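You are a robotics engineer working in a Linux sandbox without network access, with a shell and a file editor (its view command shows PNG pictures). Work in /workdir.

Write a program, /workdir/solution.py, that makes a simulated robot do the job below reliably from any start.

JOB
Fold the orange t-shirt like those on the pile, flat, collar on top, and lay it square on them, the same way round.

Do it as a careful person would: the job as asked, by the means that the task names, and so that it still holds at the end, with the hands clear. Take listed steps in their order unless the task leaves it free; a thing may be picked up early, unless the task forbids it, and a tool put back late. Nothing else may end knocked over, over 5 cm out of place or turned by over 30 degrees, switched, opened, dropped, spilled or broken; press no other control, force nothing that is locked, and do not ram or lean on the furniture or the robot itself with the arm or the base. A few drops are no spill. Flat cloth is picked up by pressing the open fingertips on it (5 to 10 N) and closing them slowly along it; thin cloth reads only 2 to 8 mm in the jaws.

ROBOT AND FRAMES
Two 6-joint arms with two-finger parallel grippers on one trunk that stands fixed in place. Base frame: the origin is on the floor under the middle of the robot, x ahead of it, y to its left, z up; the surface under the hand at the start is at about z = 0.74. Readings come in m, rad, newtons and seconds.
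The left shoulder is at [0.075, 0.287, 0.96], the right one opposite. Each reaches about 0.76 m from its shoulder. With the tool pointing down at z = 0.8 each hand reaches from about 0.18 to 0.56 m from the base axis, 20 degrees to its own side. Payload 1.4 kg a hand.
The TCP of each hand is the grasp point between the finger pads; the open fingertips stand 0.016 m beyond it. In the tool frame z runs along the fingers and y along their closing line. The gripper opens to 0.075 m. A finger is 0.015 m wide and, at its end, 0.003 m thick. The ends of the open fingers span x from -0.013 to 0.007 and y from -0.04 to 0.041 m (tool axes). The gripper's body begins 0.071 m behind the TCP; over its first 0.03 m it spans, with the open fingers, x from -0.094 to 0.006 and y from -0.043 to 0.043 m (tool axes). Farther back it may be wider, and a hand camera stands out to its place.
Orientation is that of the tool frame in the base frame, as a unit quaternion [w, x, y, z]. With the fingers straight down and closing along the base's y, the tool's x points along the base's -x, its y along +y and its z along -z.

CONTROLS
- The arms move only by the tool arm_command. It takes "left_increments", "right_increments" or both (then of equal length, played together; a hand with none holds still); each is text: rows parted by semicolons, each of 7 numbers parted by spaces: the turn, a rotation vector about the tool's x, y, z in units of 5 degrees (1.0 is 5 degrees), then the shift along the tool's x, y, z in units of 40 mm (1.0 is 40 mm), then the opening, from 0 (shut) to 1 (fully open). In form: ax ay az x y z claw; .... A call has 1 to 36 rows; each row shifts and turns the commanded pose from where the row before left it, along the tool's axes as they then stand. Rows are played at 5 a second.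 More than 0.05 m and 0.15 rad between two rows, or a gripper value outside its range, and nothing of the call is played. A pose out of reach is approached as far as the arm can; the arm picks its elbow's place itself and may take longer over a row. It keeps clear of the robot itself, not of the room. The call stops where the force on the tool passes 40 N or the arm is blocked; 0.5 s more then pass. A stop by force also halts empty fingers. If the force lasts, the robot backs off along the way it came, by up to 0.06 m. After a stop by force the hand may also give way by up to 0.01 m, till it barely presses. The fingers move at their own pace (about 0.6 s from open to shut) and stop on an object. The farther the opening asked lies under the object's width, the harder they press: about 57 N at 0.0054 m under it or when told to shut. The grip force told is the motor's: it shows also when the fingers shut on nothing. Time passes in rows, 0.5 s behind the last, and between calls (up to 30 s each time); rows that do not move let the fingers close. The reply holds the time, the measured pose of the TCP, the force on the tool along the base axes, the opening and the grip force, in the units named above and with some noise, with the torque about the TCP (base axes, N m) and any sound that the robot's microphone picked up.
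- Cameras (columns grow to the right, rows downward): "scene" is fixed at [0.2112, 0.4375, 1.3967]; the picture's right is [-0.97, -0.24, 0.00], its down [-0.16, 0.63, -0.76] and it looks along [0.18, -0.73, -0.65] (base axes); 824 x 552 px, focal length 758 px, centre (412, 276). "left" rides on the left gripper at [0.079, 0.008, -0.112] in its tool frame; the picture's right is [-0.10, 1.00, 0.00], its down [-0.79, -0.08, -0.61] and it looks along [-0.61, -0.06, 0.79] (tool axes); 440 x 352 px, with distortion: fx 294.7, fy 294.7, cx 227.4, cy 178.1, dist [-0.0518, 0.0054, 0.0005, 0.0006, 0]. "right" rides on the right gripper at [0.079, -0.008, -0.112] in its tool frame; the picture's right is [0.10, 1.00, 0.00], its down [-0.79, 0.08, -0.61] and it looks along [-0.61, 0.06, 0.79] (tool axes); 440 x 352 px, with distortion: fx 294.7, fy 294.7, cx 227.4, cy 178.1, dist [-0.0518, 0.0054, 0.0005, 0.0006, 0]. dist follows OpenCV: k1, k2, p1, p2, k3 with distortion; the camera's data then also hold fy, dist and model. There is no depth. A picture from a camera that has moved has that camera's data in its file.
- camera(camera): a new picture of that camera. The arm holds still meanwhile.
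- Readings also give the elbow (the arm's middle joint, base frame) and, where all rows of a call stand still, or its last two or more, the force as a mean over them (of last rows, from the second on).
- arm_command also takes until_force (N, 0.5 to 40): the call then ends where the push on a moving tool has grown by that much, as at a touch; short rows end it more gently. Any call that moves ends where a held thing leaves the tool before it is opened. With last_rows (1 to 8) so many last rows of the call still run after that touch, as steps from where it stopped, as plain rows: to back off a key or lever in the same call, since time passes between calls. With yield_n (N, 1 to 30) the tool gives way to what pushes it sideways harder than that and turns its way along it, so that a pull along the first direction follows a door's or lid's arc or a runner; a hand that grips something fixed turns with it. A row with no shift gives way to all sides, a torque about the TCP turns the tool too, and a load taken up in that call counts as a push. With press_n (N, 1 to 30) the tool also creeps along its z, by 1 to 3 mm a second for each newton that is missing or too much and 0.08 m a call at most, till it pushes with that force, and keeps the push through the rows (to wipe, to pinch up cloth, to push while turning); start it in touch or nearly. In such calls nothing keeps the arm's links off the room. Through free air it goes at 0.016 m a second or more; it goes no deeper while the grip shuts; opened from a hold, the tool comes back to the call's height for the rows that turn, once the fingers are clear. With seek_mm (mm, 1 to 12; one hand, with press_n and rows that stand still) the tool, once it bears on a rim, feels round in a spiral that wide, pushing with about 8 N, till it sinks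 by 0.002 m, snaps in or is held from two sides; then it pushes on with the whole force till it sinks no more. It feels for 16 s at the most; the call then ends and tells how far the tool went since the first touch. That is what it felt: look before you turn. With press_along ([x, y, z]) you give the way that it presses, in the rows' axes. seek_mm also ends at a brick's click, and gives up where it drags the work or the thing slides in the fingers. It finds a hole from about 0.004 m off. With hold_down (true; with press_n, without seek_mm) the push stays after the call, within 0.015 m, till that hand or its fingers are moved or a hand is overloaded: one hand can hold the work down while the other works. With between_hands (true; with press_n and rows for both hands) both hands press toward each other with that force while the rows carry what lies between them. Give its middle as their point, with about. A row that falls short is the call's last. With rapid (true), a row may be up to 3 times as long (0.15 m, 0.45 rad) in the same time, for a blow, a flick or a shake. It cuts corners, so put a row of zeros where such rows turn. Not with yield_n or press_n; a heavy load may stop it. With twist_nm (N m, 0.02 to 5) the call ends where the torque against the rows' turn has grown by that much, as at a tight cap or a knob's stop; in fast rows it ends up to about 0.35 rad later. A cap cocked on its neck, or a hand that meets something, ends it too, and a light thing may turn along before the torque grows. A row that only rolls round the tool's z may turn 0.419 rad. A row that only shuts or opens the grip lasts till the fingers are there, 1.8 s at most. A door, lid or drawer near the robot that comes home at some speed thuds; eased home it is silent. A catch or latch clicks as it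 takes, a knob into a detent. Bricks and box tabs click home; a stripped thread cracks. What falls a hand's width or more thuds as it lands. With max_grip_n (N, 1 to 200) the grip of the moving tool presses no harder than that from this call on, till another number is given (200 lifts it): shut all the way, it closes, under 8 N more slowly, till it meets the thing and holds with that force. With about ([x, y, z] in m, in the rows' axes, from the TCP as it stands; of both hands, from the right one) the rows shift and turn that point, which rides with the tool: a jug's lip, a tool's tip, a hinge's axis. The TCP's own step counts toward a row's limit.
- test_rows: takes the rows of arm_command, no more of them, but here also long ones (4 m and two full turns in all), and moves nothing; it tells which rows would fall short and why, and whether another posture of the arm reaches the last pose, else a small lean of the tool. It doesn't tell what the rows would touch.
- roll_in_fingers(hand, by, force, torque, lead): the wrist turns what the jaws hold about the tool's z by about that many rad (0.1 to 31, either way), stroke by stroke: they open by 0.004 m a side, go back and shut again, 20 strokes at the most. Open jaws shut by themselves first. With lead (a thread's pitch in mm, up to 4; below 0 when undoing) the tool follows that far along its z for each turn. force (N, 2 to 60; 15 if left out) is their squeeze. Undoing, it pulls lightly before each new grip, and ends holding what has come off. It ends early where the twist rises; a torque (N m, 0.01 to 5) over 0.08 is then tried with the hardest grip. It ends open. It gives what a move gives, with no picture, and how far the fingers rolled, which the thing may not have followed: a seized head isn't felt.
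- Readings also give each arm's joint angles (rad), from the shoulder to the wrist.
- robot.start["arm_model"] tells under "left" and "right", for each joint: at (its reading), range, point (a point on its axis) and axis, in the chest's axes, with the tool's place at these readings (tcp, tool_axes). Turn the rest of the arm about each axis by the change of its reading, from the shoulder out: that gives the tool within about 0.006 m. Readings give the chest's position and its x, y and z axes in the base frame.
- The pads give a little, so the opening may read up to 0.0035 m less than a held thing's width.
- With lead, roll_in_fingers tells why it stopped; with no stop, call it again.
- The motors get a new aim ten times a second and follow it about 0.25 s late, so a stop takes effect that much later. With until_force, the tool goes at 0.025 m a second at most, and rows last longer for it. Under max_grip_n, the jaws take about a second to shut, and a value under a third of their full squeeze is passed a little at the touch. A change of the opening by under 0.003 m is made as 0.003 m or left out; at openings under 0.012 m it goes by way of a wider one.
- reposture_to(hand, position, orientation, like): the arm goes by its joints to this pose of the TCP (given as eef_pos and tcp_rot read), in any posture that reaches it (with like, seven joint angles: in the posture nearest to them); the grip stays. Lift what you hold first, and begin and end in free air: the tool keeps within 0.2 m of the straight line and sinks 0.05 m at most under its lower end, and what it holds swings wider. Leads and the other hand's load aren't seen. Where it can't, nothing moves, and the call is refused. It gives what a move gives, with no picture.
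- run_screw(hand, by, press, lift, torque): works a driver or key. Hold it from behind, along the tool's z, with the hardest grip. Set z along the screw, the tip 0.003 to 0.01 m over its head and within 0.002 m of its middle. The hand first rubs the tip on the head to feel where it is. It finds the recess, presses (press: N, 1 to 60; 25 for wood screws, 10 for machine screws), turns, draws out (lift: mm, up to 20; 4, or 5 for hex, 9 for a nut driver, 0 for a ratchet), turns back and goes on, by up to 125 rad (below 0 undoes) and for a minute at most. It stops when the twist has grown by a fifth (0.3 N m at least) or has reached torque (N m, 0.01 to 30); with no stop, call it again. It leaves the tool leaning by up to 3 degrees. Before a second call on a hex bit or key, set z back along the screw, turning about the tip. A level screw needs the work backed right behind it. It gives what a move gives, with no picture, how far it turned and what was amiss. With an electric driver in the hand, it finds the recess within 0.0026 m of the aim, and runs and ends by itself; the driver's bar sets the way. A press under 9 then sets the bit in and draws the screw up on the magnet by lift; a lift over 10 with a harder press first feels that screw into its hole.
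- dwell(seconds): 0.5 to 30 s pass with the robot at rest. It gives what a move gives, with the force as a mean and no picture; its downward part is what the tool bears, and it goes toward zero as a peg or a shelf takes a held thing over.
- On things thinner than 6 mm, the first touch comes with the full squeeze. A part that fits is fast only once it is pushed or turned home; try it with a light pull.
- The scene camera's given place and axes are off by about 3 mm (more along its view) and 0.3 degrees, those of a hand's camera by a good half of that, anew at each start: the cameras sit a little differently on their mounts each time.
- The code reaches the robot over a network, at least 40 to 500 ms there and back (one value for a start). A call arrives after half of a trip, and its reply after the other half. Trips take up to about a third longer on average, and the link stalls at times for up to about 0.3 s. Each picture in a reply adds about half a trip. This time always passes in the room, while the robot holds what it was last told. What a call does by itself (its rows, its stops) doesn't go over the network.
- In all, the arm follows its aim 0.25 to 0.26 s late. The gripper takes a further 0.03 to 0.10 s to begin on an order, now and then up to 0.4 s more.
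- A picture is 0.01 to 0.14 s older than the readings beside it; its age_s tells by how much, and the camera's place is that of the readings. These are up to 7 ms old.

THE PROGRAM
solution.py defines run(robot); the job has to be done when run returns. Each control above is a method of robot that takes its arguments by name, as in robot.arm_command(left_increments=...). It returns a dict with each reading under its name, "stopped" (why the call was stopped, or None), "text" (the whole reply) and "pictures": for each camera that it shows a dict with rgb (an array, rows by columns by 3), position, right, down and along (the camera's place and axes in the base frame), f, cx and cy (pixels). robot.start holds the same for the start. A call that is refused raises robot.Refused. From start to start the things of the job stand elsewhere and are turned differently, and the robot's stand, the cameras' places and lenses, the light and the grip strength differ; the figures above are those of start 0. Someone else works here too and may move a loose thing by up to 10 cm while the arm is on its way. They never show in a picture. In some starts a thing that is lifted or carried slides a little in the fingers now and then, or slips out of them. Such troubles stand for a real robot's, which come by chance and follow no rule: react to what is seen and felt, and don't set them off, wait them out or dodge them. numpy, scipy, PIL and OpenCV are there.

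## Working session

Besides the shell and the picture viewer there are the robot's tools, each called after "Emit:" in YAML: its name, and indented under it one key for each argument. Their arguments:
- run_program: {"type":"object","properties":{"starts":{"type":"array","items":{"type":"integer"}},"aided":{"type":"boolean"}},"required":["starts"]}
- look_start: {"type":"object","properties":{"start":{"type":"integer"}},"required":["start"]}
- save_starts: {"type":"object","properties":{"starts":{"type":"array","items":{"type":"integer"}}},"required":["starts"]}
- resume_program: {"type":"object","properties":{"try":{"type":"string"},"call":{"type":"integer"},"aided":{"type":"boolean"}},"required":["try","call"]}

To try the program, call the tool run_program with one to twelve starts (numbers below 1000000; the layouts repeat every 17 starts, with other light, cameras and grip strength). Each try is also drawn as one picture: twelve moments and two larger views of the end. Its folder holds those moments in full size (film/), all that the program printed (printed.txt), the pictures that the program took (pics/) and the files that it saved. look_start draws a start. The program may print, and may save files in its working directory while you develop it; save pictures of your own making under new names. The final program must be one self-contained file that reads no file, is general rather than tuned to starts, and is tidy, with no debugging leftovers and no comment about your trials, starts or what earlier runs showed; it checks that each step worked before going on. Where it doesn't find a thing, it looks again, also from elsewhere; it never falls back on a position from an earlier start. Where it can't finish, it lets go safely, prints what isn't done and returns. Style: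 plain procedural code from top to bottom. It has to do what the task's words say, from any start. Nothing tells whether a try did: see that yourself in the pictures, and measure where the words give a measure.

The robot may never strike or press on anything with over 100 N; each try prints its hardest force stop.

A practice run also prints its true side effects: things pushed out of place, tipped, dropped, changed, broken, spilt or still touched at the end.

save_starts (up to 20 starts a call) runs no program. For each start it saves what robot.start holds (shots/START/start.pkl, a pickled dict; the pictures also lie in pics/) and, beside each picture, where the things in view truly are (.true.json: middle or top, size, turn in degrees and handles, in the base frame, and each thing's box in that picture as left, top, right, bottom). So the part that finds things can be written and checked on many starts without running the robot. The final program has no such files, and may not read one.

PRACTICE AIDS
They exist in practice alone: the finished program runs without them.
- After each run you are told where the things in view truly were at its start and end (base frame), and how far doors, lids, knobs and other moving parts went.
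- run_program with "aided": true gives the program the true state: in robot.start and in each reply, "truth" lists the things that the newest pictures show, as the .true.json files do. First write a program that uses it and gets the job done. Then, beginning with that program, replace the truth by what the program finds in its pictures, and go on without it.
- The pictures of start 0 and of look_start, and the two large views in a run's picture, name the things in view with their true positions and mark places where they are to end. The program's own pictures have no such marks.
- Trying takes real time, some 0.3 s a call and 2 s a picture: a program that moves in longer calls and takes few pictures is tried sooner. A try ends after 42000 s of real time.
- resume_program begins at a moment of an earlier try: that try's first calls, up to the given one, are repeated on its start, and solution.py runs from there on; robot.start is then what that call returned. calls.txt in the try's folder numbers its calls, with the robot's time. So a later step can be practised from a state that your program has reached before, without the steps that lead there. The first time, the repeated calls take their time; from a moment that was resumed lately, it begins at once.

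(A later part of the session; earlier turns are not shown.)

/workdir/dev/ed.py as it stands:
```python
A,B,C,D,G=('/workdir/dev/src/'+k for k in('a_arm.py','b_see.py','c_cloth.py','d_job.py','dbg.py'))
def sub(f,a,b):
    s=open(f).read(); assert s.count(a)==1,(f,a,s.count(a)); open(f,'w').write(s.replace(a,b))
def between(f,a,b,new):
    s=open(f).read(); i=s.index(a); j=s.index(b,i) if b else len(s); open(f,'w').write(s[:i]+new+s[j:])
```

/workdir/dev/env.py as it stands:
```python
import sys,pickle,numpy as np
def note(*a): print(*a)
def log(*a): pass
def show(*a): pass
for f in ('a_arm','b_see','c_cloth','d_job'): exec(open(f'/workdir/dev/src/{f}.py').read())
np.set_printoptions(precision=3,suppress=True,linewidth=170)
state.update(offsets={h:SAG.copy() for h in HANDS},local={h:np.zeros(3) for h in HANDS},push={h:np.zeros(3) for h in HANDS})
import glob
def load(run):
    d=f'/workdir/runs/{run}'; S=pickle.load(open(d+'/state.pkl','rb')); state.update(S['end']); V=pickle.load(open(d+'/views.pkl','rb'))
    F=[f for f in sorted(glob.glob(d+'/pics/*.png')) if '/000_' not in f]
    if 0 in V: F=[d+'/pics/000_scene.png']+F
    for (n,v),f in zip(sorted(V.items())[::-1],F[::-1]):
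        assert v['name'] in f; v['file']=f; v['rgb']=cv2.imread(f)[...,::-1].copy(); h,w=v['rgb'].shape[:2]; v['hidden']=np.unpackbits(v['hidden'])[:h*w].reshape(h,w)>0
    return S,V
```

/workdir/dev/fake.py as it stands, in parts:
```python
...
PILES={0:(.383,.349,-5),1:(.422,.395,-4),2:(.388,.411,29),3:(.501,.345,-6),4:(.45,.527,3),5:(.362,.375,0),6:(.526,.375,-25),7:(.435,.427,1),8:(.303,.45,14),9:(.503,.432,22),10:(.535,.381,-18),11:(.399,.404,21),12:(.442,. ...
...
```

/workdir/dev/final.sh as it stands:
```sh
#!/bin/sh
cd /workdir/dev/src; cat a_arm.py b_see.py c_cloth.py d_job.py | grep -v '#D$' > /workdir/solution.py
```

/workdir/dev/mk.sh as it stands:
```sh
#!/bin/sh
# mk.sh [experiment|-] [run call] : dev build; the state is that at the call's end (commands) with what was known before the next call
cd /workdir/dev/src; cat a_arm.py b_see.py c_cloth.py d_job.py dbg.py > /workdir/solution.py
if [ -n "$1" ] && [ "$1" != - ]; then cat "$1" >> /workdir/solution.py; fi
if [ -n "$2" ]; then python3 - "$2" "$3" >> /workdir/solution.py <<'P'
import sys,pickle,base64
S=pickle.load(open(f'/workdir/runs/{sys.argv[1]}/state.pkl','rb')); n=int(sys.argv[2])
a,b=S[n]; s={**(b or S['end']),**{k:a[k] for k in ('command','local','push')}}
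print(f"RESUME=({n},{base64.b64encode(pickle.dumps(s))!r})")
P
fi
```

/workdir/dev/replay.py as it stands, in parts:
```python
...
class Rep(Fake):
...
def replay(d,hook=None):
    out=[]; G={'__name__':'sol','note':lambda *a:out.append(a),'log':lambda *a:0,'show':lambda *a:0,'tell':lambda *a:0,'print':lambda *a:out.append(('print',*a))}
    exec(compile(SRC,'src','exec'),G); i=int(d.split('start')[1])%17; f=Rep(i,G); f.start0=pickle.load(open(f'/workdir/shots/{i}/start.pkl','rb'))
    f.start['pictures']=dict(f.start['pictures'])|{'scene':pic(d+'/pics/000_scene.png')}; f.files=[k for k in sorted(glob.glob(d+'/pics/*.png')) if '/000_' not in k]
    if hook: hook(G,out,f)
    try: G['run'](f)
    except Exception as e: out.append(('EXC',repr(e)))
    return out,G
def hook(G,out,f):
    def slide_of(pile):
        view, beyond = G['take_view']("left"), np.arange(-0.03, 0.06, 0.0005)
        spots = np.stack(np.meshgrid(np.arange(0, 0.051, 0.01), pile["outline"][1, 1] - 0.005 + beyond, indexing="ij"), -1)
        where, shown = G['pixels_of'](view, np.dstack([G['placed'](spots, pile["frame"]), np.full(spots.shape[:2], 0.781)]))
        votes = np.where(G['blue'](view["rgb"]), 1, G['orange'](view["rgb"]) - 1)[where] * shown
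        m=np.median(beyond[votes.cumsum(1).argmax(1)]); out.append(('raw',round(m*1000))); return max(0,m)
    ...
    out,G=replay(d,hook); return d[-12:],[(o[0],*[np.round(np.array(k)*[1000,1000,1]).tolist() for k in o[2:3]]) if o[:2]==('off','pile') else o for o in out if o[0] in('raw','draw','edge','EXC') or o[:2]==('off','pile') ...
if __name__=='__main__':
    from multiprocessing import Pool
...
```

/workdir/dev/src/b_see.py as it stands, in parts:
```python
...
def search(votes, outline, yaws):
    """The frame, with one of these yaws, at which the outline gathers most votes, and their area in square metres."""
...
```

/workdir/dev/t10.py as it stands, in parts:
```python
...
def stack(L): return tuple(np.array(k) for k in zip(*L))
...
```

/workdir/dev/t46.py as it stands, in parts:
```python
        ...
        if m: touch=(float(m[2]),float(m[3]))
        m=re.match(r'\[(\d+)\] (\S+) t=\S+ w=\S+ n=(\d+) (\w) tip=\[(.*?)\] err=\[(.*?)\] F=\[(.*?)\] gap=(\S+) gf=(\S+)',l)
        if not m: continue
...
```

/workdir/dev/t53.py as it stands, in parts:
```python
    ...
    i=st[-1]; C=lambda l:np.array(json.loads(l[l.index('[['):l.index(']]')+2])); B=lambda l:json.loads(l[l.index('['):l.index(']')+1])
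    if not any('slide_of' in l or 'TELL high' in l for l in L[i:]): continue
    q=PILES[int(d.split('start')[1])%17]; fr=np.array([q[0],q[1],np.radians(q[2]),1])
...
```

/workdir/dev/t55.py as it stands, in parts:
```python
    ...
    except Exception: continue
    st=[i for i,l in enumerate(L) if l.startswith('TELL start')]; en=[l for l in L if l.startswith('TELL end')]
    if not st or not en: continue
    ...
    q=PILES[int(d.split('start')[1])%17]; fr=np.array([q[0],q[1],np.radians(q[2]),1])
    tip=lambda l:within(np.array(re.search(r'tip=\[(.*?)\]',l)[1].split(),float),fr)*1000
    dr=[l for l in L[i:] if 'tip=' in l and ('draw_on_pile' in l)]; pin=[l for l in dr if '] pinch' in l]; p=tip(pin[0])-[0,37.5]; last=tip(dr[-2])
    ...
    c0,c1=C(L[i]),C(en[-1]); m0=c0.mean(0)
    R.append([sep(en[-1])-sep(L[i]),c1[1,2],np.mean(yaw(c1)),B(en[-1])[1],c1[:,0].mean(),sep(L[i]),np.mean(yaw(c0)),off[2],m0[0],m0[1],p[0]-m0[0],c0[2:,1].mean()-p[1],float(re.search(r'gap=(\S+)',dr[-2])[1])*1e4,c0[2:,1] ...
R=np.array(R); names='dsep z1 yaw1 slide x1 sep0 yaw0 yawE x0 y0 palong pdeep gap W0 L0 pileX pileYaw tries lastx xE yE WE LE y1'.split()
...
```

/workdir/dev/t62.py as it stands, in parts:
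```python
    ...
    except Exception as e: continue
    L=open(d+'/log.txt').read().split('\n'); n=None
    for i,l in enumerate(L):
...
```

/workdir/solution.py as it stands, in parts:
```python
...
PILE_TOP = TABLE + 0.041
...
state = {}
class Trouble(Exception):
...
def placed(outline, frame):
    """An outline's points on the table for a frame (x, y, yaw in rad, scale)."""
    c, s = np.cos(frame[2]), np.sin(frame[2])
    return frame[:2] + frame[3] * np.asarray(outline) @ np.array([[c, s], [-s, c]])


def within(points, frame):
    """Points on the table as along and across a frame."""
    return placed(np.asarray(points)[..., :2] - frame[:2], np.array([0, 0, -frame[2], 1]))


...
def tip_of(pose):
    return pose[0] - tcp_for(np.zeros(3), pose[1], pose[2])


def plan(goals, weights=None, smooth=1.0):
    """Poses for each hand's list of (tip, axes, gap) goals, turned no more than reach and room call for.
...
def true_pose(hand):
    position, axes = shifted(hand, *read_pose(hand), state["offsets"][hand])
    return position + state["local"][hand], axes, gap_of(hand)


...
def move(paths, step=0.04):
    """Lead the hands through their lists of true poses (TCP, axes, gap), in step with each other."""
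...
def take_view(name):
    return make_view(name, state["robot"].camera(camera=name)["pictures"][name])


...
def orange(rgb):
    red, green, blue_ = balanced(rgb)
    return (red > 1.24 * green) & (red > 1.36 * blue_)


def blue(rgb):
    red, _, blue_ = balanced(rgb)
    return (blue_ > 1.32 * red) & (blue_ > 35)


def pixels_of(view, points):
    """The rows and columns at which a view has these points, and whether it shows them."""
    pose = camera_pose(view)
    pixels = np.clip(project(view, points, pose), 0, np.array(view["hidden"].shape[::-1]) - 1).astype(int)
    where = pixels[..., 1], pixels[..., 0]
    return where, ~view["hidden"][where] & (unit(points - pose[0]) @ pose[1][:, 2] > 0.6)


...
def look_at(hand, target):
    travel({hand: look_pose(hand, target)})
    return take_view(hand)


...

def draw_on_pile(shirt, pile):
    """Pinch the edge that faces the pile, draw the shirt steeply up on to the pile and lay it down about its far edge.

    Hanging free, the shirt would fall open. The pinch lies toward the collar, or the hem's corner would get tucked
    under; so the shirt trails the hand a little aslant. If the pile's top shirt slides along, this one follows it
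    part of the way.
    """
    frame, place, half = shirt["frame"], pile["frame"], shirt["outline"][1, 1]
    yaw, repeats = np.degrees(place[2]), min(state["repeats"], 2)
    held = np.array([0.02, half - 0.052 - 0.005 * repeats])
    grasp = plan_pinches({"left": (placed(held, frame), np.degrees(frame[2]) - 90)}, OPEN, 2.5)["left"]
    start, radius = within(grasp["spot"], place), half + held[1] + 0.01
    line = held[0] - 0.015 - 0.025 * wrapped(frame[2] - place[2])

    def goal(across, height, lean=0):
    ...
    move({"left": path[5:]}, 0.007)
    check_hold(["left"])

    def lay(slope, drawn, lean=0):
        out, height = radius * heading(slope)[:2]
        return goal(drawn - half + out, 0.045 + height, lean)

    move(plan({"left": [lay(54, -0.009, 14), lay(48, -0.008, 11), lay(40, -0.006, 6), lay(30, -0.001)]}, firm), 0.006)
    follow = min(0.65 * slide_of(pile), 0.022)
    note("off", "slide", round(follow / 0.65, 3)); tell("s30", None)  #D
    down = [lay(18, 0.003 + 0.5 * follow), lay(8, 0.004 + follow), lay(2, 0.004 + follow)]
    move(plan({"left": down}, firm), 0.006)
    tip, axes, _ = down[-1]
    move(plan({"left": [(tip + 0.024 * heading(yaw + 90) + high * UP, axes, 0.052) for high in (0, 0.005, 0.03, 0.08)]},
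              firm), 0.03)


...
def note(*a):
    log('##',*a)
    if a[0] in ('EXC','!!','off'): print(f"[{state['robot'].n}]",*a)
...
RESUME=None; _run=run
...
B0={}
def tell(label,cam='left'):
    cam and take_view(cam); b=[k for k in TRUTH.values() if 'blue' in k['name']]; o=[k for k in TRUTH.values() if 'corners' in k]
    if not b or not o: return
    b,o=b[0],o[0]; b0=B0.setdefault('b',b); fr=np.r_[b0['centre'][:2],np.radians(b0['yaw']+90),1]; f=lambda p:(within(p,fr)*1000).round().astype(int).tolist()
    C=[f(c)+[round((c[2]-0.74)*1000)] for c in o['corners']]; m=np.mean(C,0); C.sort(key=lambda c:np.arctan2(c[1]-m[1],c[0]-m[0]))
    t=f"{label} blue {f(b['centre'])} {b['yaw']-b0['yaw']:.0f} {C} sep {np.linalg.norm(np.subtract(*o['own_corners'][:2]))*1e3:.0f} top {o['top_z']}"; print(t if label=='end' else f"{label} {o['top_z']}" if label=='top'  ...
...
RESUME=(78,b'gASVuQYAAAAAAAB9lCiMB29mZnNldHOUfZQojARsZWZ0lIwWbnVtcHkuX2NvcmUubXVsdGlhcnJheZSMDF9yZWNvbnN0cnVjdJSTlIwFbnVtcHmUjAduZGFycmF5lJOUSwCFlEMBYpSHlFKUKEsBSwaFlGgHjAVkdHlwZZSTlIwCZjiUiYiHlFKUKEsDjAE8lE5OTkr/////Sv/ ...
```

View /tmp/m.png

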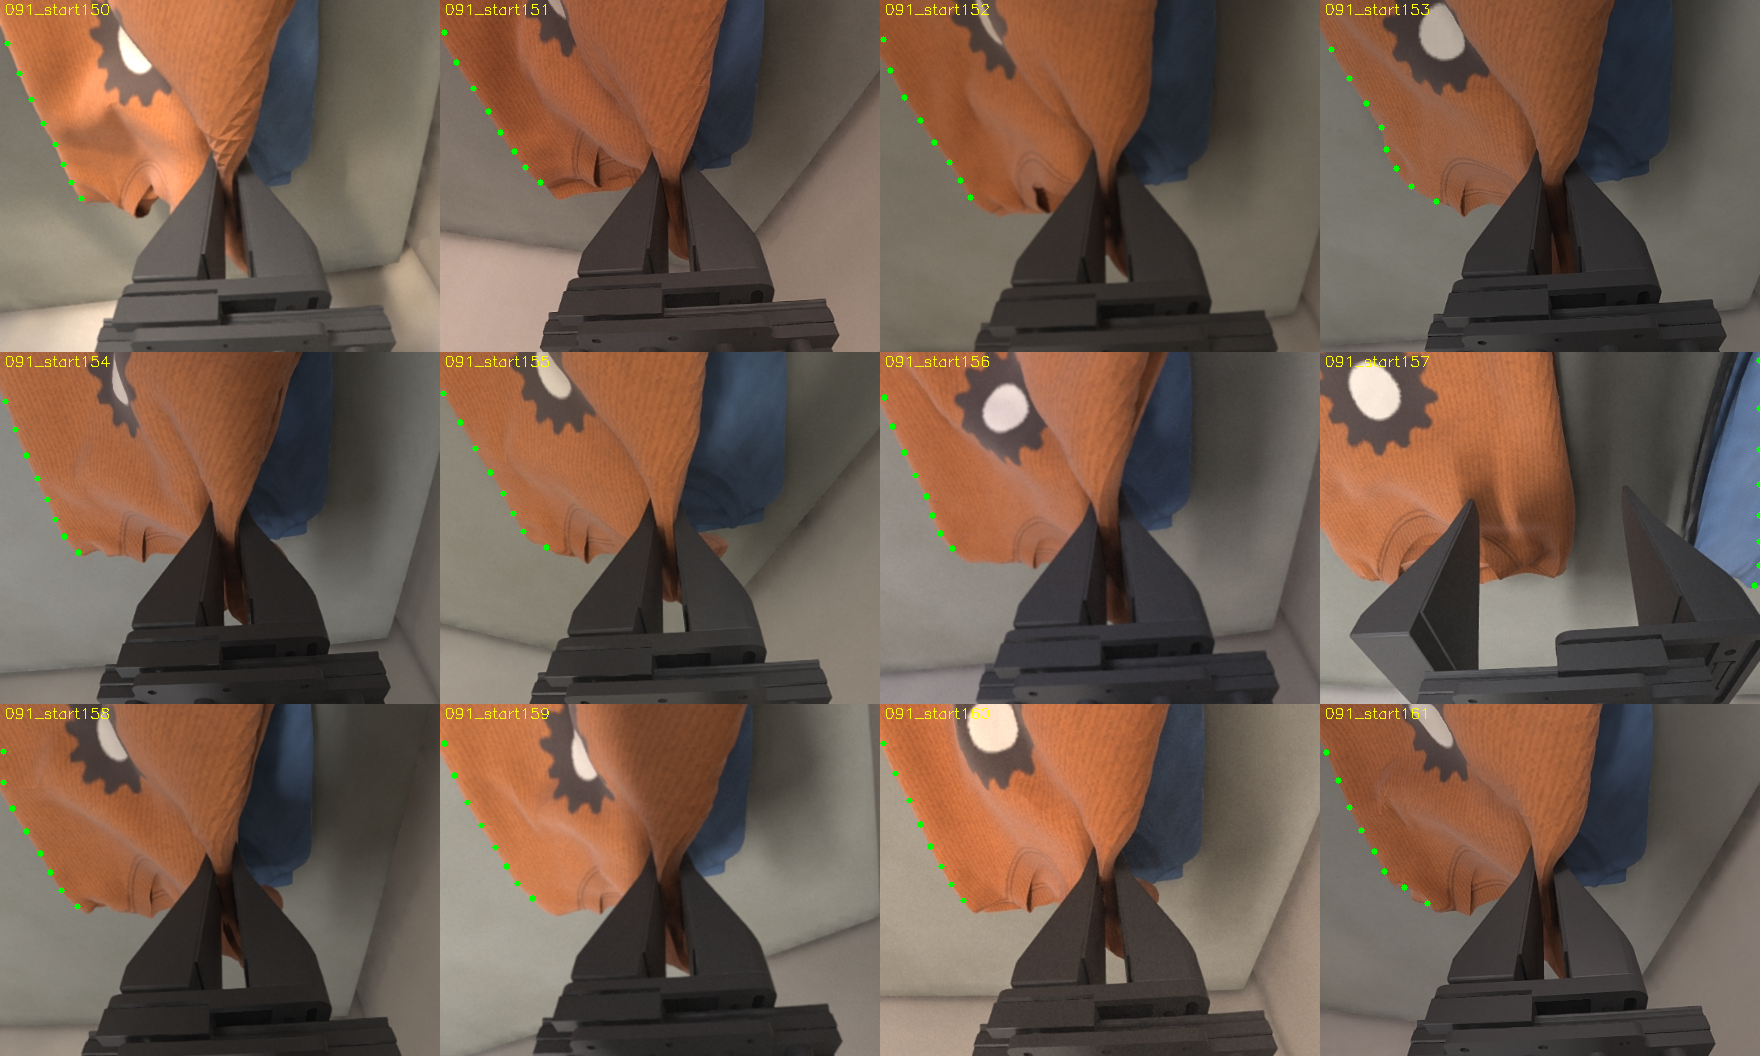

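```bash
cd /workdir/dev && cat > t67.py <<'E'
from env import *
import re,json
from fake import PILES
R=[]
for d in [k for a in sys.argv[1:] for k in sorted(glob.glob('/workdir/runs/'+a))]:
    try: L=open(d+'/log.txt').read().split('\n')
    except Exception: continue
    st=[i for i,l in enumerate(L) if l.startswith('TELL start')]; hi=[i for i,l in enumerate(L) if l.startswith('TELL high')]; en=[l for l in L if l.startswith('TELL end')]
    if not st or not en or not hi: continue
    C=lambda l:np.array(json.loads(l[l.index('[['):l.index(']]')+2])); B=lambda l:json.loads(l[l.index('['):l.index(']')+1])
    n=int(d.split('start')[1]); q=PILES[n%17]; fr=np.array([q[0],q[1],np.radians(q[2]),1]); h=L[hi[-1]]
    l=[k for k in L[st[-1]:hi[-1]] if 'tip=' in k][-1]; tip=np.array(re.search(r'tip=\[(.*?)\]',l)[1].split(),float); err=np.array(re.search(r'err=\[(.*?)\]',l)[1].split(),float)
    c=C(h); s=C(L[st[-1]])
    R.append([int(d.split('/')[-1][:3]),n,n%17,np.hypot(q[0]-.06,q[1]-.3)*1000,q[2],B(h)[1],B(en[-1])[1],float(h.split('top')[1])*1000-740,*c[:2,1],*c[:2,2],c[2:,1].mean(),c[2:,2].mean(),err[2],float(re.search(r'gap=(\S+)',l)[1])*1e4,s[:,1].mean(),s[2:,1].mean()-s[:2,1].mean()])
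R=np.array(R); R=R[np.argsort(R[:,3])]
print('  run    n  lay dist  yaw  bHi bEnd  top  farA farB  zA   zB  nearY nearZ errz gap  y0   W0')
for r in R: print(*[f'{k:4.0f}' for k in r])
print(np.corrcoef(np.c_[np.minimum(R[:,6],20),R[:,3:]].T)[0,1:].round(2))
E
python3 t67.py '08[5-9]*' '090*'
```

```text
  run    n  lay dist  yaw  bHi bEnd  top  farA farB  zA   zB  nearY nearZ errz gap  y0   W0
  89  127    8  286   14    1    7  208 -127 -128   36   42   26  148    0   74 -279  198
  90  144    8  286   14   27   53  212 -105 -110   35   31   34  150   -2   72 -279  196
  89  135   16  298   -8    0    0  209 -133 -139   41   43   17  143   -2   62 -284  182
  87  107    5  311    0   34   34  217 -107 -130   43   18   28  146   -2   62 -282  194
  90  141    5  311    0    9    9  203 -125 -124   31   34   28  138   -3   69 -275  194
  89  136    0  327   -5    0    0  220 -124 -112   44   28   28  151   -1   77 -275  182
  90  138    2  346   29    0    0  205 -132 -124   38   48   18  138   -3   68 -270  186
  89  130   11  355   21   16   16  219 -118 -128   25   10   14  170   -4   70 -266  195
  90  147   11  355   21    0    4  209 -133 -106   37   34    3  164   -2   77 -280  202
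  90  149   13  372  -27    0    0  208 -107  -90   51   43   28  154    1   82 -289  173
  89  132   13  372  -27    0    0  231 -122 -132   40   11   26  172    1   81 -288  188
  89  137    1  374   -4   12   15  219 -119 -125   54   12   30  162   -1   70 -297  200
  89  126    7  396    1    3    7  207 -125 -119   41   46   30  154   -1   71 -262  184
  90  143    7  396    1    9    9  210 -115 -115   31   54   28  150   -0   62 -276  190
  89  133   14  404   -9    0    0  210 -122 -114   40   51   21  160   -0   74 -276  180
  89  131   12  419   -1   12   21  213 -132 -137   39   20   16  152    1   63 -284  200
  90  148   12  419   -1    0    0  206 -129 -134   50   35    6  164    0   71 -292  184
  90  139    3  443   -6    2    2  202 -117 -132   34   24   26  146   -4   73 -281  188
  90  145    9  462   22    0    0  191 -136 -133   29   43   16  136   -5   66 -262  182
  89  128    9  462   22    0    0  203 -131 -134   33   39   21  149   -4   66 -278  198
  86  108    6  472  -25    0    0  197 -117 -121   40   33    6  157    4   75 -290  172
  90  142    6  472  -25    0    0  199 -106  -94   44   63   28  142    0   70 -285  176
  89  134   15  479   18    0    2  217 -137  -96   32   42   28  134   -2   63 -266  182
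  89  129   10  482  -18    0    4  210 -120 -111   31   49   24  136    1   60 -285  178
  90  146   10  482  -18    2    2  210 -124 -107   44   48   17  154    2   63 -279  180
[-0.41  0.24  0.9   0.89  0.35  0.33 -0.2  -0.11 -0.51  0.26  0.13 -0.11 -0.27 -0.    0.65]
```

```bash
cd /workdir/dev && cp -r src old/src_091 && cat > /tmp/e.py <<'E'
from ed import *
between(D,"def slide_of(pile):","def draw_on_pile",'''def shortfall(pile):
    """How much farther the held shirt has to be drawn: it may hang over the pile, or have dragged its top shirt."""
    view, half, steps = take_view("left"), pile["outline"][1, 1], np.arange(-0.035, 0.055, 0.0005)

    def edge_beyond(side, votes):
        spots = np.stack(np.meshgrid(np.arange(0, 0.051, 0.01), side * (half + steps), indexing="ij"), -1)
        where, shown = pixels_of(view, np.dstack([placed(spots, pile["frame"]), np.full(spots.shape[:2], PILE_TOP)]))
        return np.median(steps[(votes[where] * shown).cumsum(1).argmax(1)])

    held = orange(view["rgb"])
    dragged = edge_beyond(1, np.where(blue(view["rgb"]), 1, held - 1)) + 0.005
    hanging = edge_beyond(-1, 2 * held - 1) - 0.011
    note("off", "slide", round(dragged, 3), "hang", round(hanging, 3)); tell("s30", None)  #D
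    return min(0.65 * max(dragged, 0) + 0.75 * max(hanging, 0), 0.024)


''')
between(D,"    follow = min(0.65 * slide_of","    move(plan({\"left\": down}",'''    farther = shortfall(pile)
    down = [lay(18, 0.003 + 0.5 * farther), lay(8, 0.004 + farther), lay(2, 0.004 + farther)]
''')
sub(D,"""under; so the shirt trails the hand a little aslant. If the pile's top shirt slides along, this one follows it
    part of the way.
""","""under; so the shirt trails the hand a little aslant. It is set right only once it lies nearly flat, when it no
    longer drags the shirt under it.
""")
E
PYTHONPATH=. python3 /tmp/e.py && cat > t68.py <<'E'
from replay import *
def one(d):
    out,G=replay(d); return d[-12:],[o[2:] for o in out if o[:2]==('off','slide')],[(o[2]*[1000,1000,1]).round() for o in out if o[:2]==('off','pile')]
if __name__=='__main__':
    from multiprocessing import Pool
    with Pool(2) as P:
        for r in P.imap(one,[k for a in sys.argv[1:] for k in sorted(glob.glob('/workdir/runs/'+a))]): print(r[0],*[' '.join(map(str,k)) for k in r[1]],*r[2])
E
OMP_NUM_THREADS=1 python3 t68.py '091*'; ./final.sh && python3 fake.py | cut -c1-60 | tr '\n' ';'; awk 'length>120' ../solution.py; cp ../solution.py old/final_093.py
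```

```text
091_start150 0.004 hang 0.0 [ 1.  1. -4.]
091_start151 0.004 hang -0.007 [-4.  4.  3.]
091_start152 0.003 hang 0.013 [ 11. -16.   2.]
091_start153 0.027 hang -0.011 [ 1.  9. -2.]
091_start154 0.017 hang 0.008 [-3.  1. -2.]
091_start155 0.027 hang -0.007 [-4. 10.  5.]
091_start156 0.005 hang 0.008 [3. 0. 2.]
091_start157 -0.03 hang -0.046
091_start158 -0.001 hang 0.014 [-4. -4.  2.]
091_start159 0.002 hang -0.006 [-2.  8. -2.]
091_start160 0.009 hang 0.002 [-6.  7. -1.]
091_start161 0.013 hang 0.004 [-7. 13.  3.]
0 folded t=229 {};1 folded t=225 {};2 folded t=224 {};3 folded t=226 {'r1': (0.004, 0)};4 folded t=244 {'r1': (0.005, 0)};5 folded t=232 {};6 folded t=225 {};7 folded t=221 {};8 folded t=223 {};9 folded t=235 {};10 folded t=244 {'r1': (0.004, 0)};11 folded t=226 {};12 folded t=223 {};13 folded t=226 {'r1': (0.004, 0)};14 folded t=225 {};15 folded t=231 {'r1': (0.004, 0)};16 folded t=225 {};
```

Emit:
run_program:
  starts: [162,163,164,165,166,167,168,169,170,171,172,178]

```text
start 162: the program ran to its end; ended at 250 s after 107 calls; force stops 0; side effects: none; picture: runs/093_start162/film.png
truly, at the start (base frame, m): orange t-shirt middle [0.447, -0.016, 0.742], its own corners (two of the hem, then the upper outer ends) [[0.176, -0.181, 0.742], [0.2, 0.183, 0.742], [0.591, 0.25, 0.743], [0.556, -0.298, 0.743]], the middle of its top edge [0.67, -0.03, 0.742], 100% lying open; folded blue t-shirt middle [0.503, 0.432, 0.771], turned -68.0 degrees; folded grey t-shirt middle [0.504, 0.435, 0.75], turned -70.0 degrees
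truly, at the end (base frame, m): orange t-shirt middle [0.493, 0.438, 0.794], its own corners (two of the hem, then the upper outer ends) [[0.587, 0.51, 0.796], [0.598, 0.47, 0.791], [0.545, 0.489, 0.797], [0.47, 0.416, 0.789]], the middle of its top edge [0.598, 0.483, 0.792], 27% lying open; folded blue t-shirt middle [0.493, 0.445, 0.771], turned -65.0 degrees; folded grey t-shirt middle [0.504, 0.435, 0.75], turned -70.0 degrees
The t-shirt lies folded on the pile.

start 163: the program ran to its end; ended at 330 s after 141 calls; force stops 0; side effects: none; picture: runs/093_start163/film.png
truly, at the start (base frame, m): orange t-shirt middle [0.523, -0.108, 0.742], its own corners (two of the hem, then the upper outer ends) [[0.249, -0.268, 0.742], [0.279, 0.095, 0.742], [0.672, 0.155, 0.743], [0.627, -0.392, 0.742]], the middle of its top edge [0.746, -0.126, 0.742], 100% lying open
truly, at the end (base frame, m): orange t-shirt middle [0.53, 0.384, 0.793], its own corners (two of the hem, then the upper outer ends) [[0.62, 0.344, 0.792], [0.63, 0.341, 0.791], [0.574, 0.387, 0.792], [0.521, 0.389, 0.794]], the middle of its top edge [0.64, 0.357, 0.787], 28% lying open; folded blue t-shirt middle [0.535, 0.381, 0.771], turned -108.0 degrees; folded grey t-shirt middle [0.535, 0.38, 0.75], turned -109.0 degrees
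Trying again: the right hand has no hold of the shirt.
The t-shirt lies folded on the pile.

start 164: the program ran to its end; ended at 248 s after 107 calls; force stops 0; side effects: none; picture: runs/093_start164/film.png
truly, at the start (base frame, m): orange t-shirt middle [0.481, -0.057, 0.742], its own corners (two of the hem, then the upper outer ends) [[0.204, -0.212, 0.742], [0.241, 0.151, 0.742], [0.635, 0.203, 0.743], [0.579, -0.343, 0.743]], the middle of its top edge [0.704, -0.08, 0.742], 100% lying open; folded blue t-shirt middle [0.399, 0.404, 0.771], turned -69.0 degrees; folded grey t-shirt middle [0.401, 0.408, 0.75], turned -70.0 degrees
truly, at the end (base frame, m): orange t-shirt middle [0.385, 0.416, 0.793], its own corners (two of the hem, then the upper outer ends) [[0.47, 0.484, 0.791], [0.487, 0.449, 0.79], [0.431, 0.463, 0.793], [0.379, 0.389, 0.795]], the middle of its top edge [0.493, 0.458, 0.79], 27% lying open; folded blue t-shirt middle [0.391, 0.416, 0.771], turned -67.0 degrees; folded grey t-shirt middle [0.401, 0.408, 0.75], turned -70.0 degrees
The t-shirt lies folded on the pile.

start 165: the program ran to its end; ended at 225 s after 107 calls; force stops 0; side effects: none; picture: runs/093_start165/film.png
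truly, at the start (base frame, m): orange t-shirt middle [0.462, -0.022, 0.742], its own corners (two of the hem, then the upper outer ends) [[0.199, -0.201, 0.742], [0.205, 0.164, 0.743], [0.593, 0.25, 0.743], [0.584, -0.299, 0.743]], the middle of its top edge [0.686, -0.026, 0.742], 100% lying open; folded blue t-shirt middle [0.442, 0.472, 0.771], turned -91.0 degrees; folded grey t-shirt middle [0.442, 0.472, 0.75], turned -93.0 degrees
truly, at the end (base frame, m): orange t-shirt middle [0.433, 0.474, 0.794], its own corners (two of the hem, then the upper outer ends) [[0.546, 0.503, 0.791], [0.547, 0.482, 0.793], [0.471, 0.502, 0.8], [0.413, 0.446, 0.789]], the middle of its top edge [0.527, 0.469, 0.8], 25% lying open; folded blue t-shirt middle [0.442, 0.472, 0.771], turned -91.0 degrees; folded grey t-shirt middle [0.442, 0.472, 0.75], turned -93.0 degrees
The t-shirt lies folded on the pile.

start 166: the program ran to its end; ended at 248 s after 118 calls; force stops 0; side effects: none; picture: runs/093_start166/film.png
truly, at the start (base frame, m): orange t-shirt middle [0.542, -0.135, 0.742], its own corners (two of the hem, then the upper outer ends) [[0.253, -0.266, 0.742], [0.321, 0.093, 0.743], [0.717, 0.111, 0.742], [0.615, -0.428, 0.743]], the middle of its top edge [0.762, -0.177, 0.742], 100% lying open; folded blue t-shirt middle [0.427, 0.36, 0.771], turned -117.0 degrees; folded grey t-shirt middle [0.428, 0.365, 0.75], turned -118.0 degrees
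truly, at the end (base frame, m): orange t-shirt middle [0.441, 0.37, 0.795], its own corners (two of the hem, then the upper outer ends) [[0.537, 0.345, 0.789], [0.541, 0.317, 0.786], [0.459, 0.374, 0.789], [0.419, 0.388, 0.792]], the middle of its top edge [0.539, 0.33, 0.796], 26% lying open; folded blue t-shirt middle [0.433, 0.384, 0.771], turned -111.0 degrees; folded grey t-shirt middle [0.428, 0.365, 0.75], turned -118.0 degrees
The t-shirt lies folded on the pile.

start 167: the program ran to its end; ended at 247 s after 109 calls; force stops 0; side effects: none; picture: runs/093_start167/film.png
truly, at the start (base frame, m): orange t-shirt middle [0.443, -0.125, 0.742], its own corners (two of the hem, then the upper outer ends) [[0.194, -0.322, 0.742], [0.173, 0.043, 0.743], [0.554, 0.157, 0.743], [0.585, -0.391, 0.743]], the middle of its top edge [0.667, -0.112, 0.742], 100% lying open; folded blue t-shirt middle [0.461, 0.351, 0.771], turned -99.0 degrees; folded grey t-shirt middle [0.462, 0.345, 0.75], turned -100.0 degrees
truly, at the end (base frame, m): orange t-shirt middle [0.458, 0.362, 0.797], its own corners (two of the hem, then the upper outer ends) [[0.534, 0.355, 0.788], [0.514, 0.333, 0.79], [0.513, 0.382, 0.805], [0.463, 0.333, 0.791]], the middle of its top edge [0.559, 0.352, 0.796], 24% lying open; folded blue t-shirt middle [0.461, 0.351, 0.771], turned -99.0 degrees; folded grey t-shirt middle [0.462, 0.345, 0.75], turned -100.0 degrees
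The t-shirt lies folded on the pile.

start 168: the program ran to its end; ended at 269 s after 107 calls; force stops 0; side effects: none; picture: runs/093_start168/film.png
truly, at the start (base frame, m): orange t-shirt middle [0.493, -0.005, 0.742], its own corners (two of the hem, then the upper outer ends) [[0.231, -0.184, 0.742], [0.236, 0.181, 0.743], [0.624, 0.267, 0.743], [0.616, -0.281, 0.743]], the middle of its top edge [0.717, -0.008, 0.742], 100% lying open; folded blue t-shirt middle [0.515, 0.451, 0.771], turned -72.0 degrees; folded grey t-shirt middle [0.517, 0.458, 0.75], turned -74.0 degrees
truly, at the end (base frame, m): orange t-shirt middle [0.512, 0.461, 0.794], its own corners (two of the hem, then the upper outer ends) [[0.601, 0.532, 0.786], [0.628, 0.495, 0.782], [0.53, 0.504, 0.796], [0.53, 0.436, 0.791]], the middle of its top edge [0.609, 0.504, 0.79], 25% lying open; folded blue t-shirt middle [0.502, 0.472, 0.771], turned -69.0 degrees; folded grey t-shirt middle [0.517, 0.458, 0.75], turned -73.0 degrees
The t-shirt lies folded on the pile.

start 169: the program ran to its end; ended at 252 s after 112 calls; force stops 0; side effects: none; picture: runs/093_start169/film.png
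truly, at the start (base frame, m): orange t-shirt middle [0.457, -0.112, 0.742], its own corners (two of the hem, then the upper outer ends) [[0.193, -0.289, 0.742], [0.201, 0.075, 0.742], [0.589, 0.159, 0.743], [0.578, -0.389, 0.742]], the middle of its top edge [0.681, -0.117, 0.742], 100% lying open; folded blue t-shirt middle [0.356, 0.334, 0.771], turned -98.0 degrees; folded grey t-shirt middle [0.357, 0.328, 0.75], turned -100.0 degrees
truly, at the end (base frame, m): orange t-shirt middle [0.351, 0.342, 0.794], its own corners (two of the hem, then the upper outer ends) [[0.47, 0.354, 0.794], [0.459, 0.329, 0.79], [0.401, 0.367, 0.798], [0.332, 0.323, 0.79]], the middle of its top edge [0.461, 0.335, 0.795], 25% lying open; folded blue t-shirt middle [0.354, 0.344, 0.771], turned -98.0 degrees; folded grey t-shirt middle [0.356, 0.328, 0.75], turned -100.0 degrees
The t-shirt lies folded on the pile.

start 170: the program ran to its end; ended at 246 s after 108 calls; force stops 0; side effects: none; picture: runs/093_start170/film.png
truly, at the start (base frame, m): orange t-shirt middle [0.457, -0.049, 0.742], its own corners (two of the hem, then the upper outer ends) [[0.19, -0.221, 0.742], [0.205, 0.144, 0.742], [0.594, 0.221, 0.743], [0.573, -0.328, 0.743]], the middle of its top edge [0.681, -0.057, 0.742], 100% lying open; folded blue t-shirt middle [0.383, 0.349, 0.771], turned -95.0 degrees; folded grey t-shirt middle [0.383, 0.346, 0.75], turned -96.0 degrees
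truly, at the end (base frame, m): orange t-shirt middle [0.374, 0.353, 0.794], its own corners (two of the hem, then the upper outer ends) [[0.498, 0.36, 0.794], [0.479, 0.344, 0.794], [0.43, 0.385, 0.793], [0.361, 0.339, 0.801]], the middle of its top edge [0.475, 0.349, 0.792], 24% lying open; folded blue t-shirt middle [0.383, 0.349, 0.771], turned -95.0 degrees; folded grey t-shirt middle [0.383, 0.346, 0.75], turned -96.0 degrees
The t-shirt lies folded on the pile.

start 171: the program ran to its end; ended at 240 s after 107 calls; force stops 0; side effects: none; picture: runs/093_start171/film.png
truly, at the start (base frame, m): orange t-shirt middle [0.442, -0.038, 0.742], its own corners (two of the hem, then the upper outer ends) [[0.187, -0.227, 0.742], [0.178, 0.138, 0.742], [0.562, 0.24, 0.743], [0.576, -0.309, 0.743]], the middle of its top edge [0.666, -0.032, 0.742], 100% lying open; folded blue t-shirt middle [0.422, 0.395, 0.771], turned -94.0 degrees; folded grey t-shirt middle [0.422, 0.392, 0.75], turned -96.0 degrees
truly, at the end (base frame, m): orange t-shirt middle [0.424, 0.394, 0.794], its own corners (two of the hem, then the upper outer ends) [[0.534, 0.4, 0.792], [0.534, 0.363, 0.792], [0.487, 0.429, 0.801], [0.409, 0.379, 0.799]], the middle of its top edge [0.535, 0.378, 0.788], 25% lying open; folded blue t-shirt middle [0.422, 0.395, 0.771], turned -94.0 degrees; folded grey t-shirt middle [0.422, 0.392, 0.75], turned -96.0 degrees
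The t-shirt lies folded on the pile.

start 172: the program ran to its end; ended at 230 s after 109 calls; force stops 0; side effects: none; picture: runs/093_start172/film.png
truly, at the start (base frame, m): orange t-shirt middle [0.436, -0.041, 0.742], its own corners (two of the hem, then the upper outer ends) [[0.176, -0.223, 0.742], [0.177, 0.142, 0.743], [0.563, 0.233, 0.743], [0.562, -0.316, 0.743]], the middle of its top edge [0.66, -0.042, 0.742], 100% lying open; folded blue t-shirt middle [0.388, 0.411, 0.771], turned -61.0 degrees; folded grey t-shirt middle [0.388, 0.412, 0.75], turned -63.0 degrees
truly, at the end (base frame, m): orange t-shirt middle [0.384, 0.421, 0.792], its own corners (two of the hem, then the upper outer ends) [[0.461, 0.504, 0.789], [0.477, 0.478, 0.79], [0.397, 0.492, 0.797], [0.408, 0.396, 0.79]], the middle of its top edge [0.477, 0.491, 0.789], 25% lying open; folded blue t-shirt middle [0.357, 0.441, 0.771], turned -55.0 degrees; folded grey t-shirt middle [0.388, 0.412, 0.75], turned -63.0 degrees
The t-shirt lies folded on the pile.

start 178: the program ran to its end; ended at 229 s after 109 calls; force stops 0; side effects: none; picture: runs/093_start178/film.png
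truly, at the start (base frame, m): orange t-shirt middle [0.452, -0.016, 0.742], its own corners (two of the hem, then the upper outer ends) [[0.175, -0.171, 0.742], [0.212, 0.192, 0.742], [0.606, 0.244, 0.742], [0.55, -0.302, 0.742]], the middle of its top edge [0.675, -0.039, 0.742], 100% lying open; folded blue t-shirt middle [0.303, 0.45, 0.771], turned -76.0 degrees; folded grey t-shirt middle [0.306, 0.457, 0.75], turned -77.0 degrees
truly, at the end (base frame, m): orange t-shirt middle [0.296, 0.459, 0.794], its own corners (two of the hem, then the upper outer ends) [[0.391, 0.498, 0.795], [0.396, 0.493, 0.794], [0.31, 0.544, 0.796], [0.3, 0.439, 0.797]], the middle of its top edge [0.411, 0.478, 0.792], 24% lying open; folded blue t-shirt middle [0.303, 0.45, 0.771], turned -76.0 degrees
The t-shirt lies folded on the pile.
```

```bash
cd /workdir/dev && python3 fin2.py /tmp/f.png 380 '093*' && python3 t49.py '093*' && python3 t52.py '093*' 2>&1 | grep -v "^fit"; OMP_NUM_THREADS=1 python3 t68.py '093*'
```

```text
093_start162 [257. 237. 251. 232.  -4. 200. 221. 233.] 
093_start163 [234. 226. 237. 222.  -2. 205. 216. 221.] 
093_start164 [238. 217. 234. 219.   3. 196. 209. 216.] 
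093_start165 [228. 213. 229. 211.  -2. 191. 207. 210.] 
093_start166 [232. 236. 222. 237.   9. 195. 225. 231.] 
093_start167 [224. 215. 217. 210.   6. 204. 212. 201.] 
093_start168 [251. 218. 238. 214.   8. 192. 207. 214.] 
093_start169 [249. 217. 249. 217.  -0. 197. 213. 217.] 
093_start170 [236. 211. 236. 209.  -3. 189. 202. 210.] 
093_start171 [235. 217. 238. 213.  -4. 191. 207. 214.] 
093_start172 [247. 221. 243. 207.   5. 191. 206. 209.] 
093_start178 [245. 194. 241. 193.  -2. 184. 191. 194.] 
mean [240. 218. 236. 215.   1. 195. 210. 214.] sd [10. 11. 10. 11.  5.  6.  8. 11.]
093_start162 L [111 123 123] R [ -92 -102 -112] fold [-124 -118] top [113 129] ext [ 124 -112 -125  129] mid 8 0 [236. 209.]
093_start163 L [109 112 109] R [ -96 -104 -114] fold [-111 -106] top [113 119] ext [ 113 -114 -113  123] mid 3 4 [223. 200.]
093_start164 L [111 121 121] R [-88 -90 -96] fold [-113 -121] top [106 111] ext [ 122  -96 -123  117] mid 13 -4 [226. 202.]
093_start165 L [ 94 107 105] R [ -99 -102 -106] fold [-110 -114] top [109 104] ext [ 107 -106 -115  115] mid 0 -3 [222. 200.]
093_start166 L [104 128 135] R [ -86  -95 -103] fold [ -93 -104] top [114 113] ext [ 135 -103 -104  123] mid 14 8 [222. 201.]
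093_start167 L [107 115 113] R [-97 -96 -90] fold [-102 -112] top [107 101] ext [ 115  -99 -112  112] mid 9 -2 [225. 203.]
093_start168 L [ 96 117 125] R [-98 -92 -91] fold [ -99 -118] top [127 116] ext [ 125  -98 -118  137] mid 10 6 [231. 205.]
093_start169 L [103 115 116] R [ -97 -100 -102] fold [-117 -115] top [102 120] ext [ 116 -102 -121  129] mid 6 -2 [232. 207.]
093_start170 L [100 108 109] R [ -93  -97 -101] fold [-119 -112] top [106 111] ext [ 110 -101 -120  117] mid 4 -4 [225. 203.]
093_start171 L [ 95 100 100] R [ -95 -107 -114] fold [-106 -102] top [129 122] ext [ 101 -115 -108  129] mid -4 11 [226. 204.]
093_start172 L [102 123 133] R [-91 -85 -76] fold [-103 -106] top [122 120] ext [ 136  -91 -111  138] mid 18 8 [230. 205.]
093_start178 L [100 108 112] R [-85 -85 -82] fold [-119 -119] top [106 115] ext [ 112  -86 -122  121] mid 11 -4 [226. 205.]
[ 103.  115.  117.  -93.  -96.  -99. -110. -112.  113.  115.  118. -102. -116.  124.]
[ 6.  8. 10.  5.  7. 12.  9.  6.  8.  7. 10.  9.  6.  8.]
093_start162 0.015 hang 0.004 [-3. 13. -2.]
093_start163 0.002 hang 0.013 [ 1.  2. -2.]
093_start164 0.01 hang 0.017 [-4. 15.  3.]
093_start165 0.003 hang 0.007 [-7.  3. -1.]
093_start166 0.029 hang 0.011 [ 7. 12.  2.]
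093_start167 -0.005 hang 0.013 [-6. 10.  3.]
093_start168 0.018 hang 0.002 [ 5. 10.  5.]
093_start169 0.01 hang 0.004 [-3.  7.  0.]
093_start170 0.002 hang -0.003 [-5.  6. -0.]
093_start171 0.007 hang 0.002 [ 6. -2. -3.]
093_start172 0.046 hang -0.016 [ 6. 19.  9.]
093_start178 -0.003 hang -0.013 [-3. 12.  2.]
```

View /tmp/f.png

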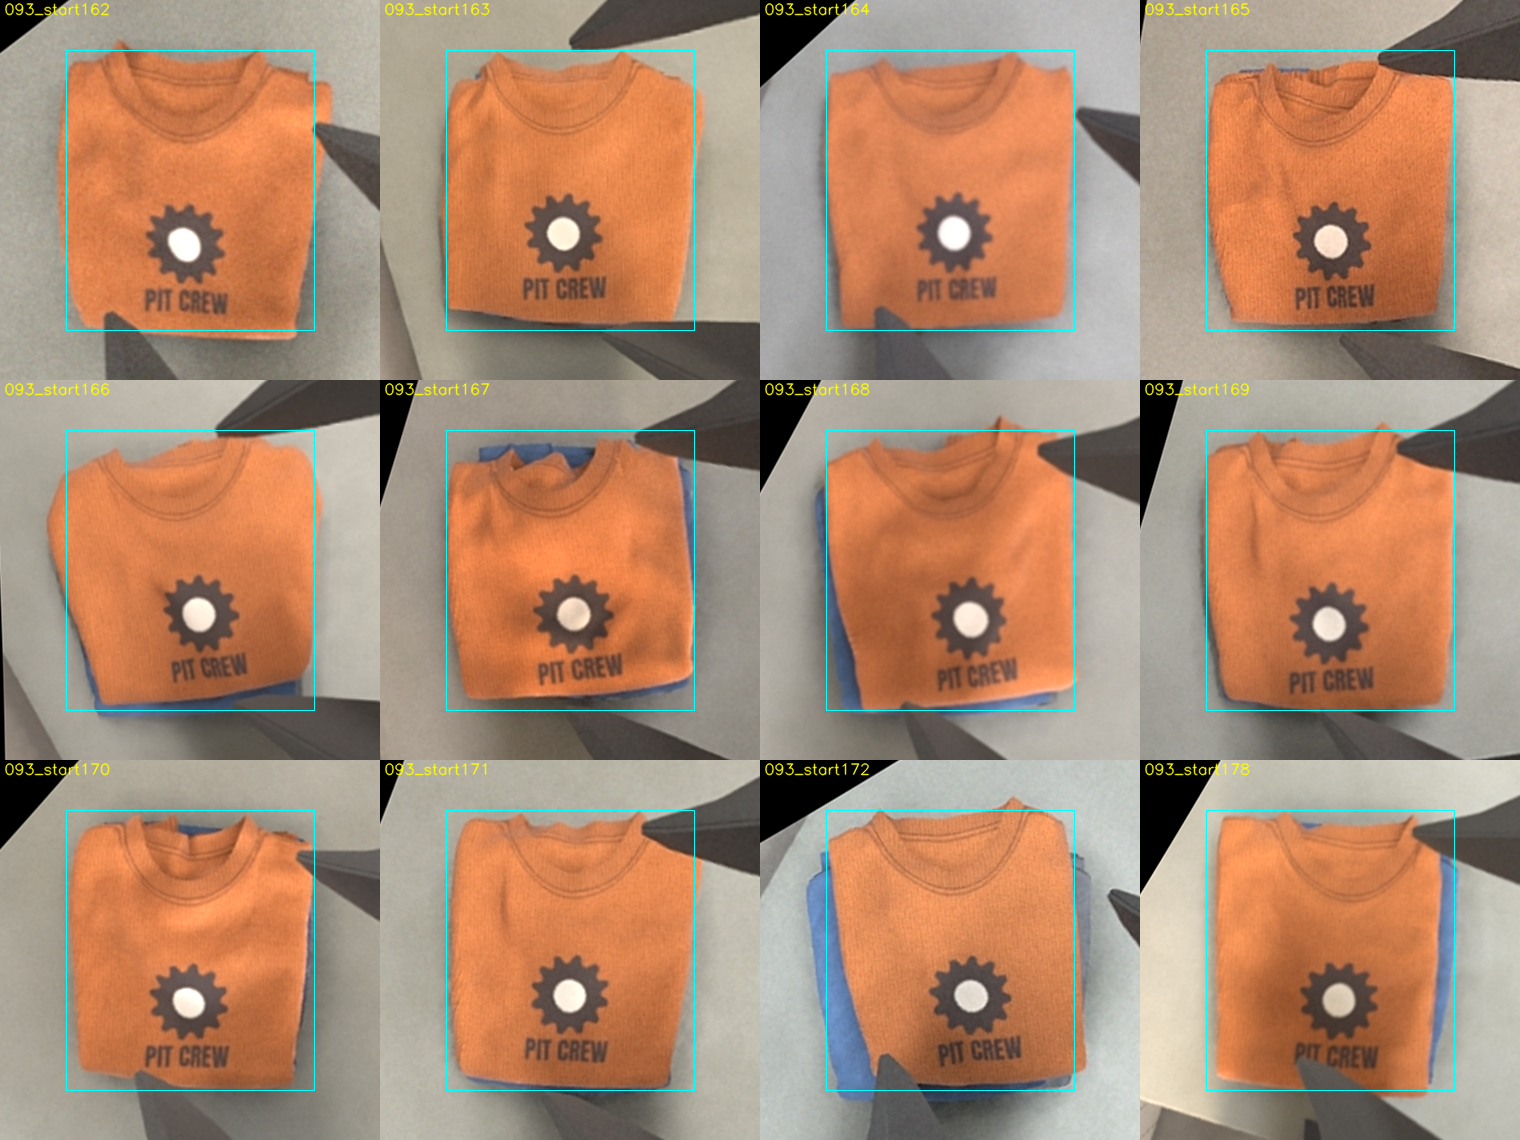

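```bash
cd /workdir/dev && cat > mkr.py <<'E'
# mkr.py run : RESUME line for a final-build run, at the look just before its draw (state rebuilt from its pictures)
from replay import *
import base64,copy
d='/workdir/runs/'+sys.argv[1]; got={}
def hk(G,out,f):
    def draw(shirt,pile):
        got['s']=copy.deepcopy({k:v for k,v in G['state'].items() if k not in('robot','reply')}|{'shirt':shirt}); got['left']=len(f.files); raise KeyError
    G['draw_on_pile']=draw
replay(d,hk)
cams=[int(l.split()[0]) for l in open(d+'/calls.txt') if 'camera' in l]; n=cams[len(cams)-got['left']-1]
os.makedirs('/workdir/dev/res',exist_ok=True)
open(f'/workdir/dev/res/{sys.argv[1][-3:]}.py','w').write(f"RESUME=({n},{base64.b64encode(pickle.dumps(got['s']))!r})\n"); print(sys.argv[1],'call',n,'pictures left',got['left'])
E
for r in 093_start172 093_start166 093_start168 091_start155; do OMP_NUM_THREADS=1 python3 mkr.py $r; done
cat > src/x78.py <<'E'
_move=move; STEP=[0]
def move(paths,step=0.04):
    if step in (0.012,0.007,0.006) and len(paths['left'])>1:
        for p in paths['left']:
            _move({'left':[p]},step); take_view('left'); b=[k for k in TRUTH.values() if 'blue' in k['name']][0]; o=[k for k in TRUTH.values() if 'corners' in k][0]; b0=B0['b']
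            fr=np.r_[b0['centre'][:2],np.radians(b0['yaw']+90),1]; f=lambda p:(within(p,fr)*1000).round().astype(int).tolist()
            C=sorted([f(c)+[round((c[2]-0.74)*1000)] for c in o['corners']],key=lambda c:c[1])[:2]; t=tip_of(true_pose('left'))
            print('hand',f(t)[1],round((t[2]-.74)*1000),'blue',f(b['centre'])[1],round(b['centre'][2]*1000-771),b['tilt'],'far',*sorted(C),'sep',round(np.linalg.norm(np.subtract(*o['own_corners'][:2]))*1e3))
    else: _move(paths,step)
def job(): draw_on_pile(state['shirt'],state['pile']); look_at('left',state['pile']['seen at']); tell('end',None)
E
./mk.sh x78.py; cat res/172.py >> ../solution.py
```

```text
093_start172 call 85 pictures left 4
093_start166 call 94 pictures left 4
093_start168 call 83 pictures left 4
091_start155 call 86 pictures left 4
```

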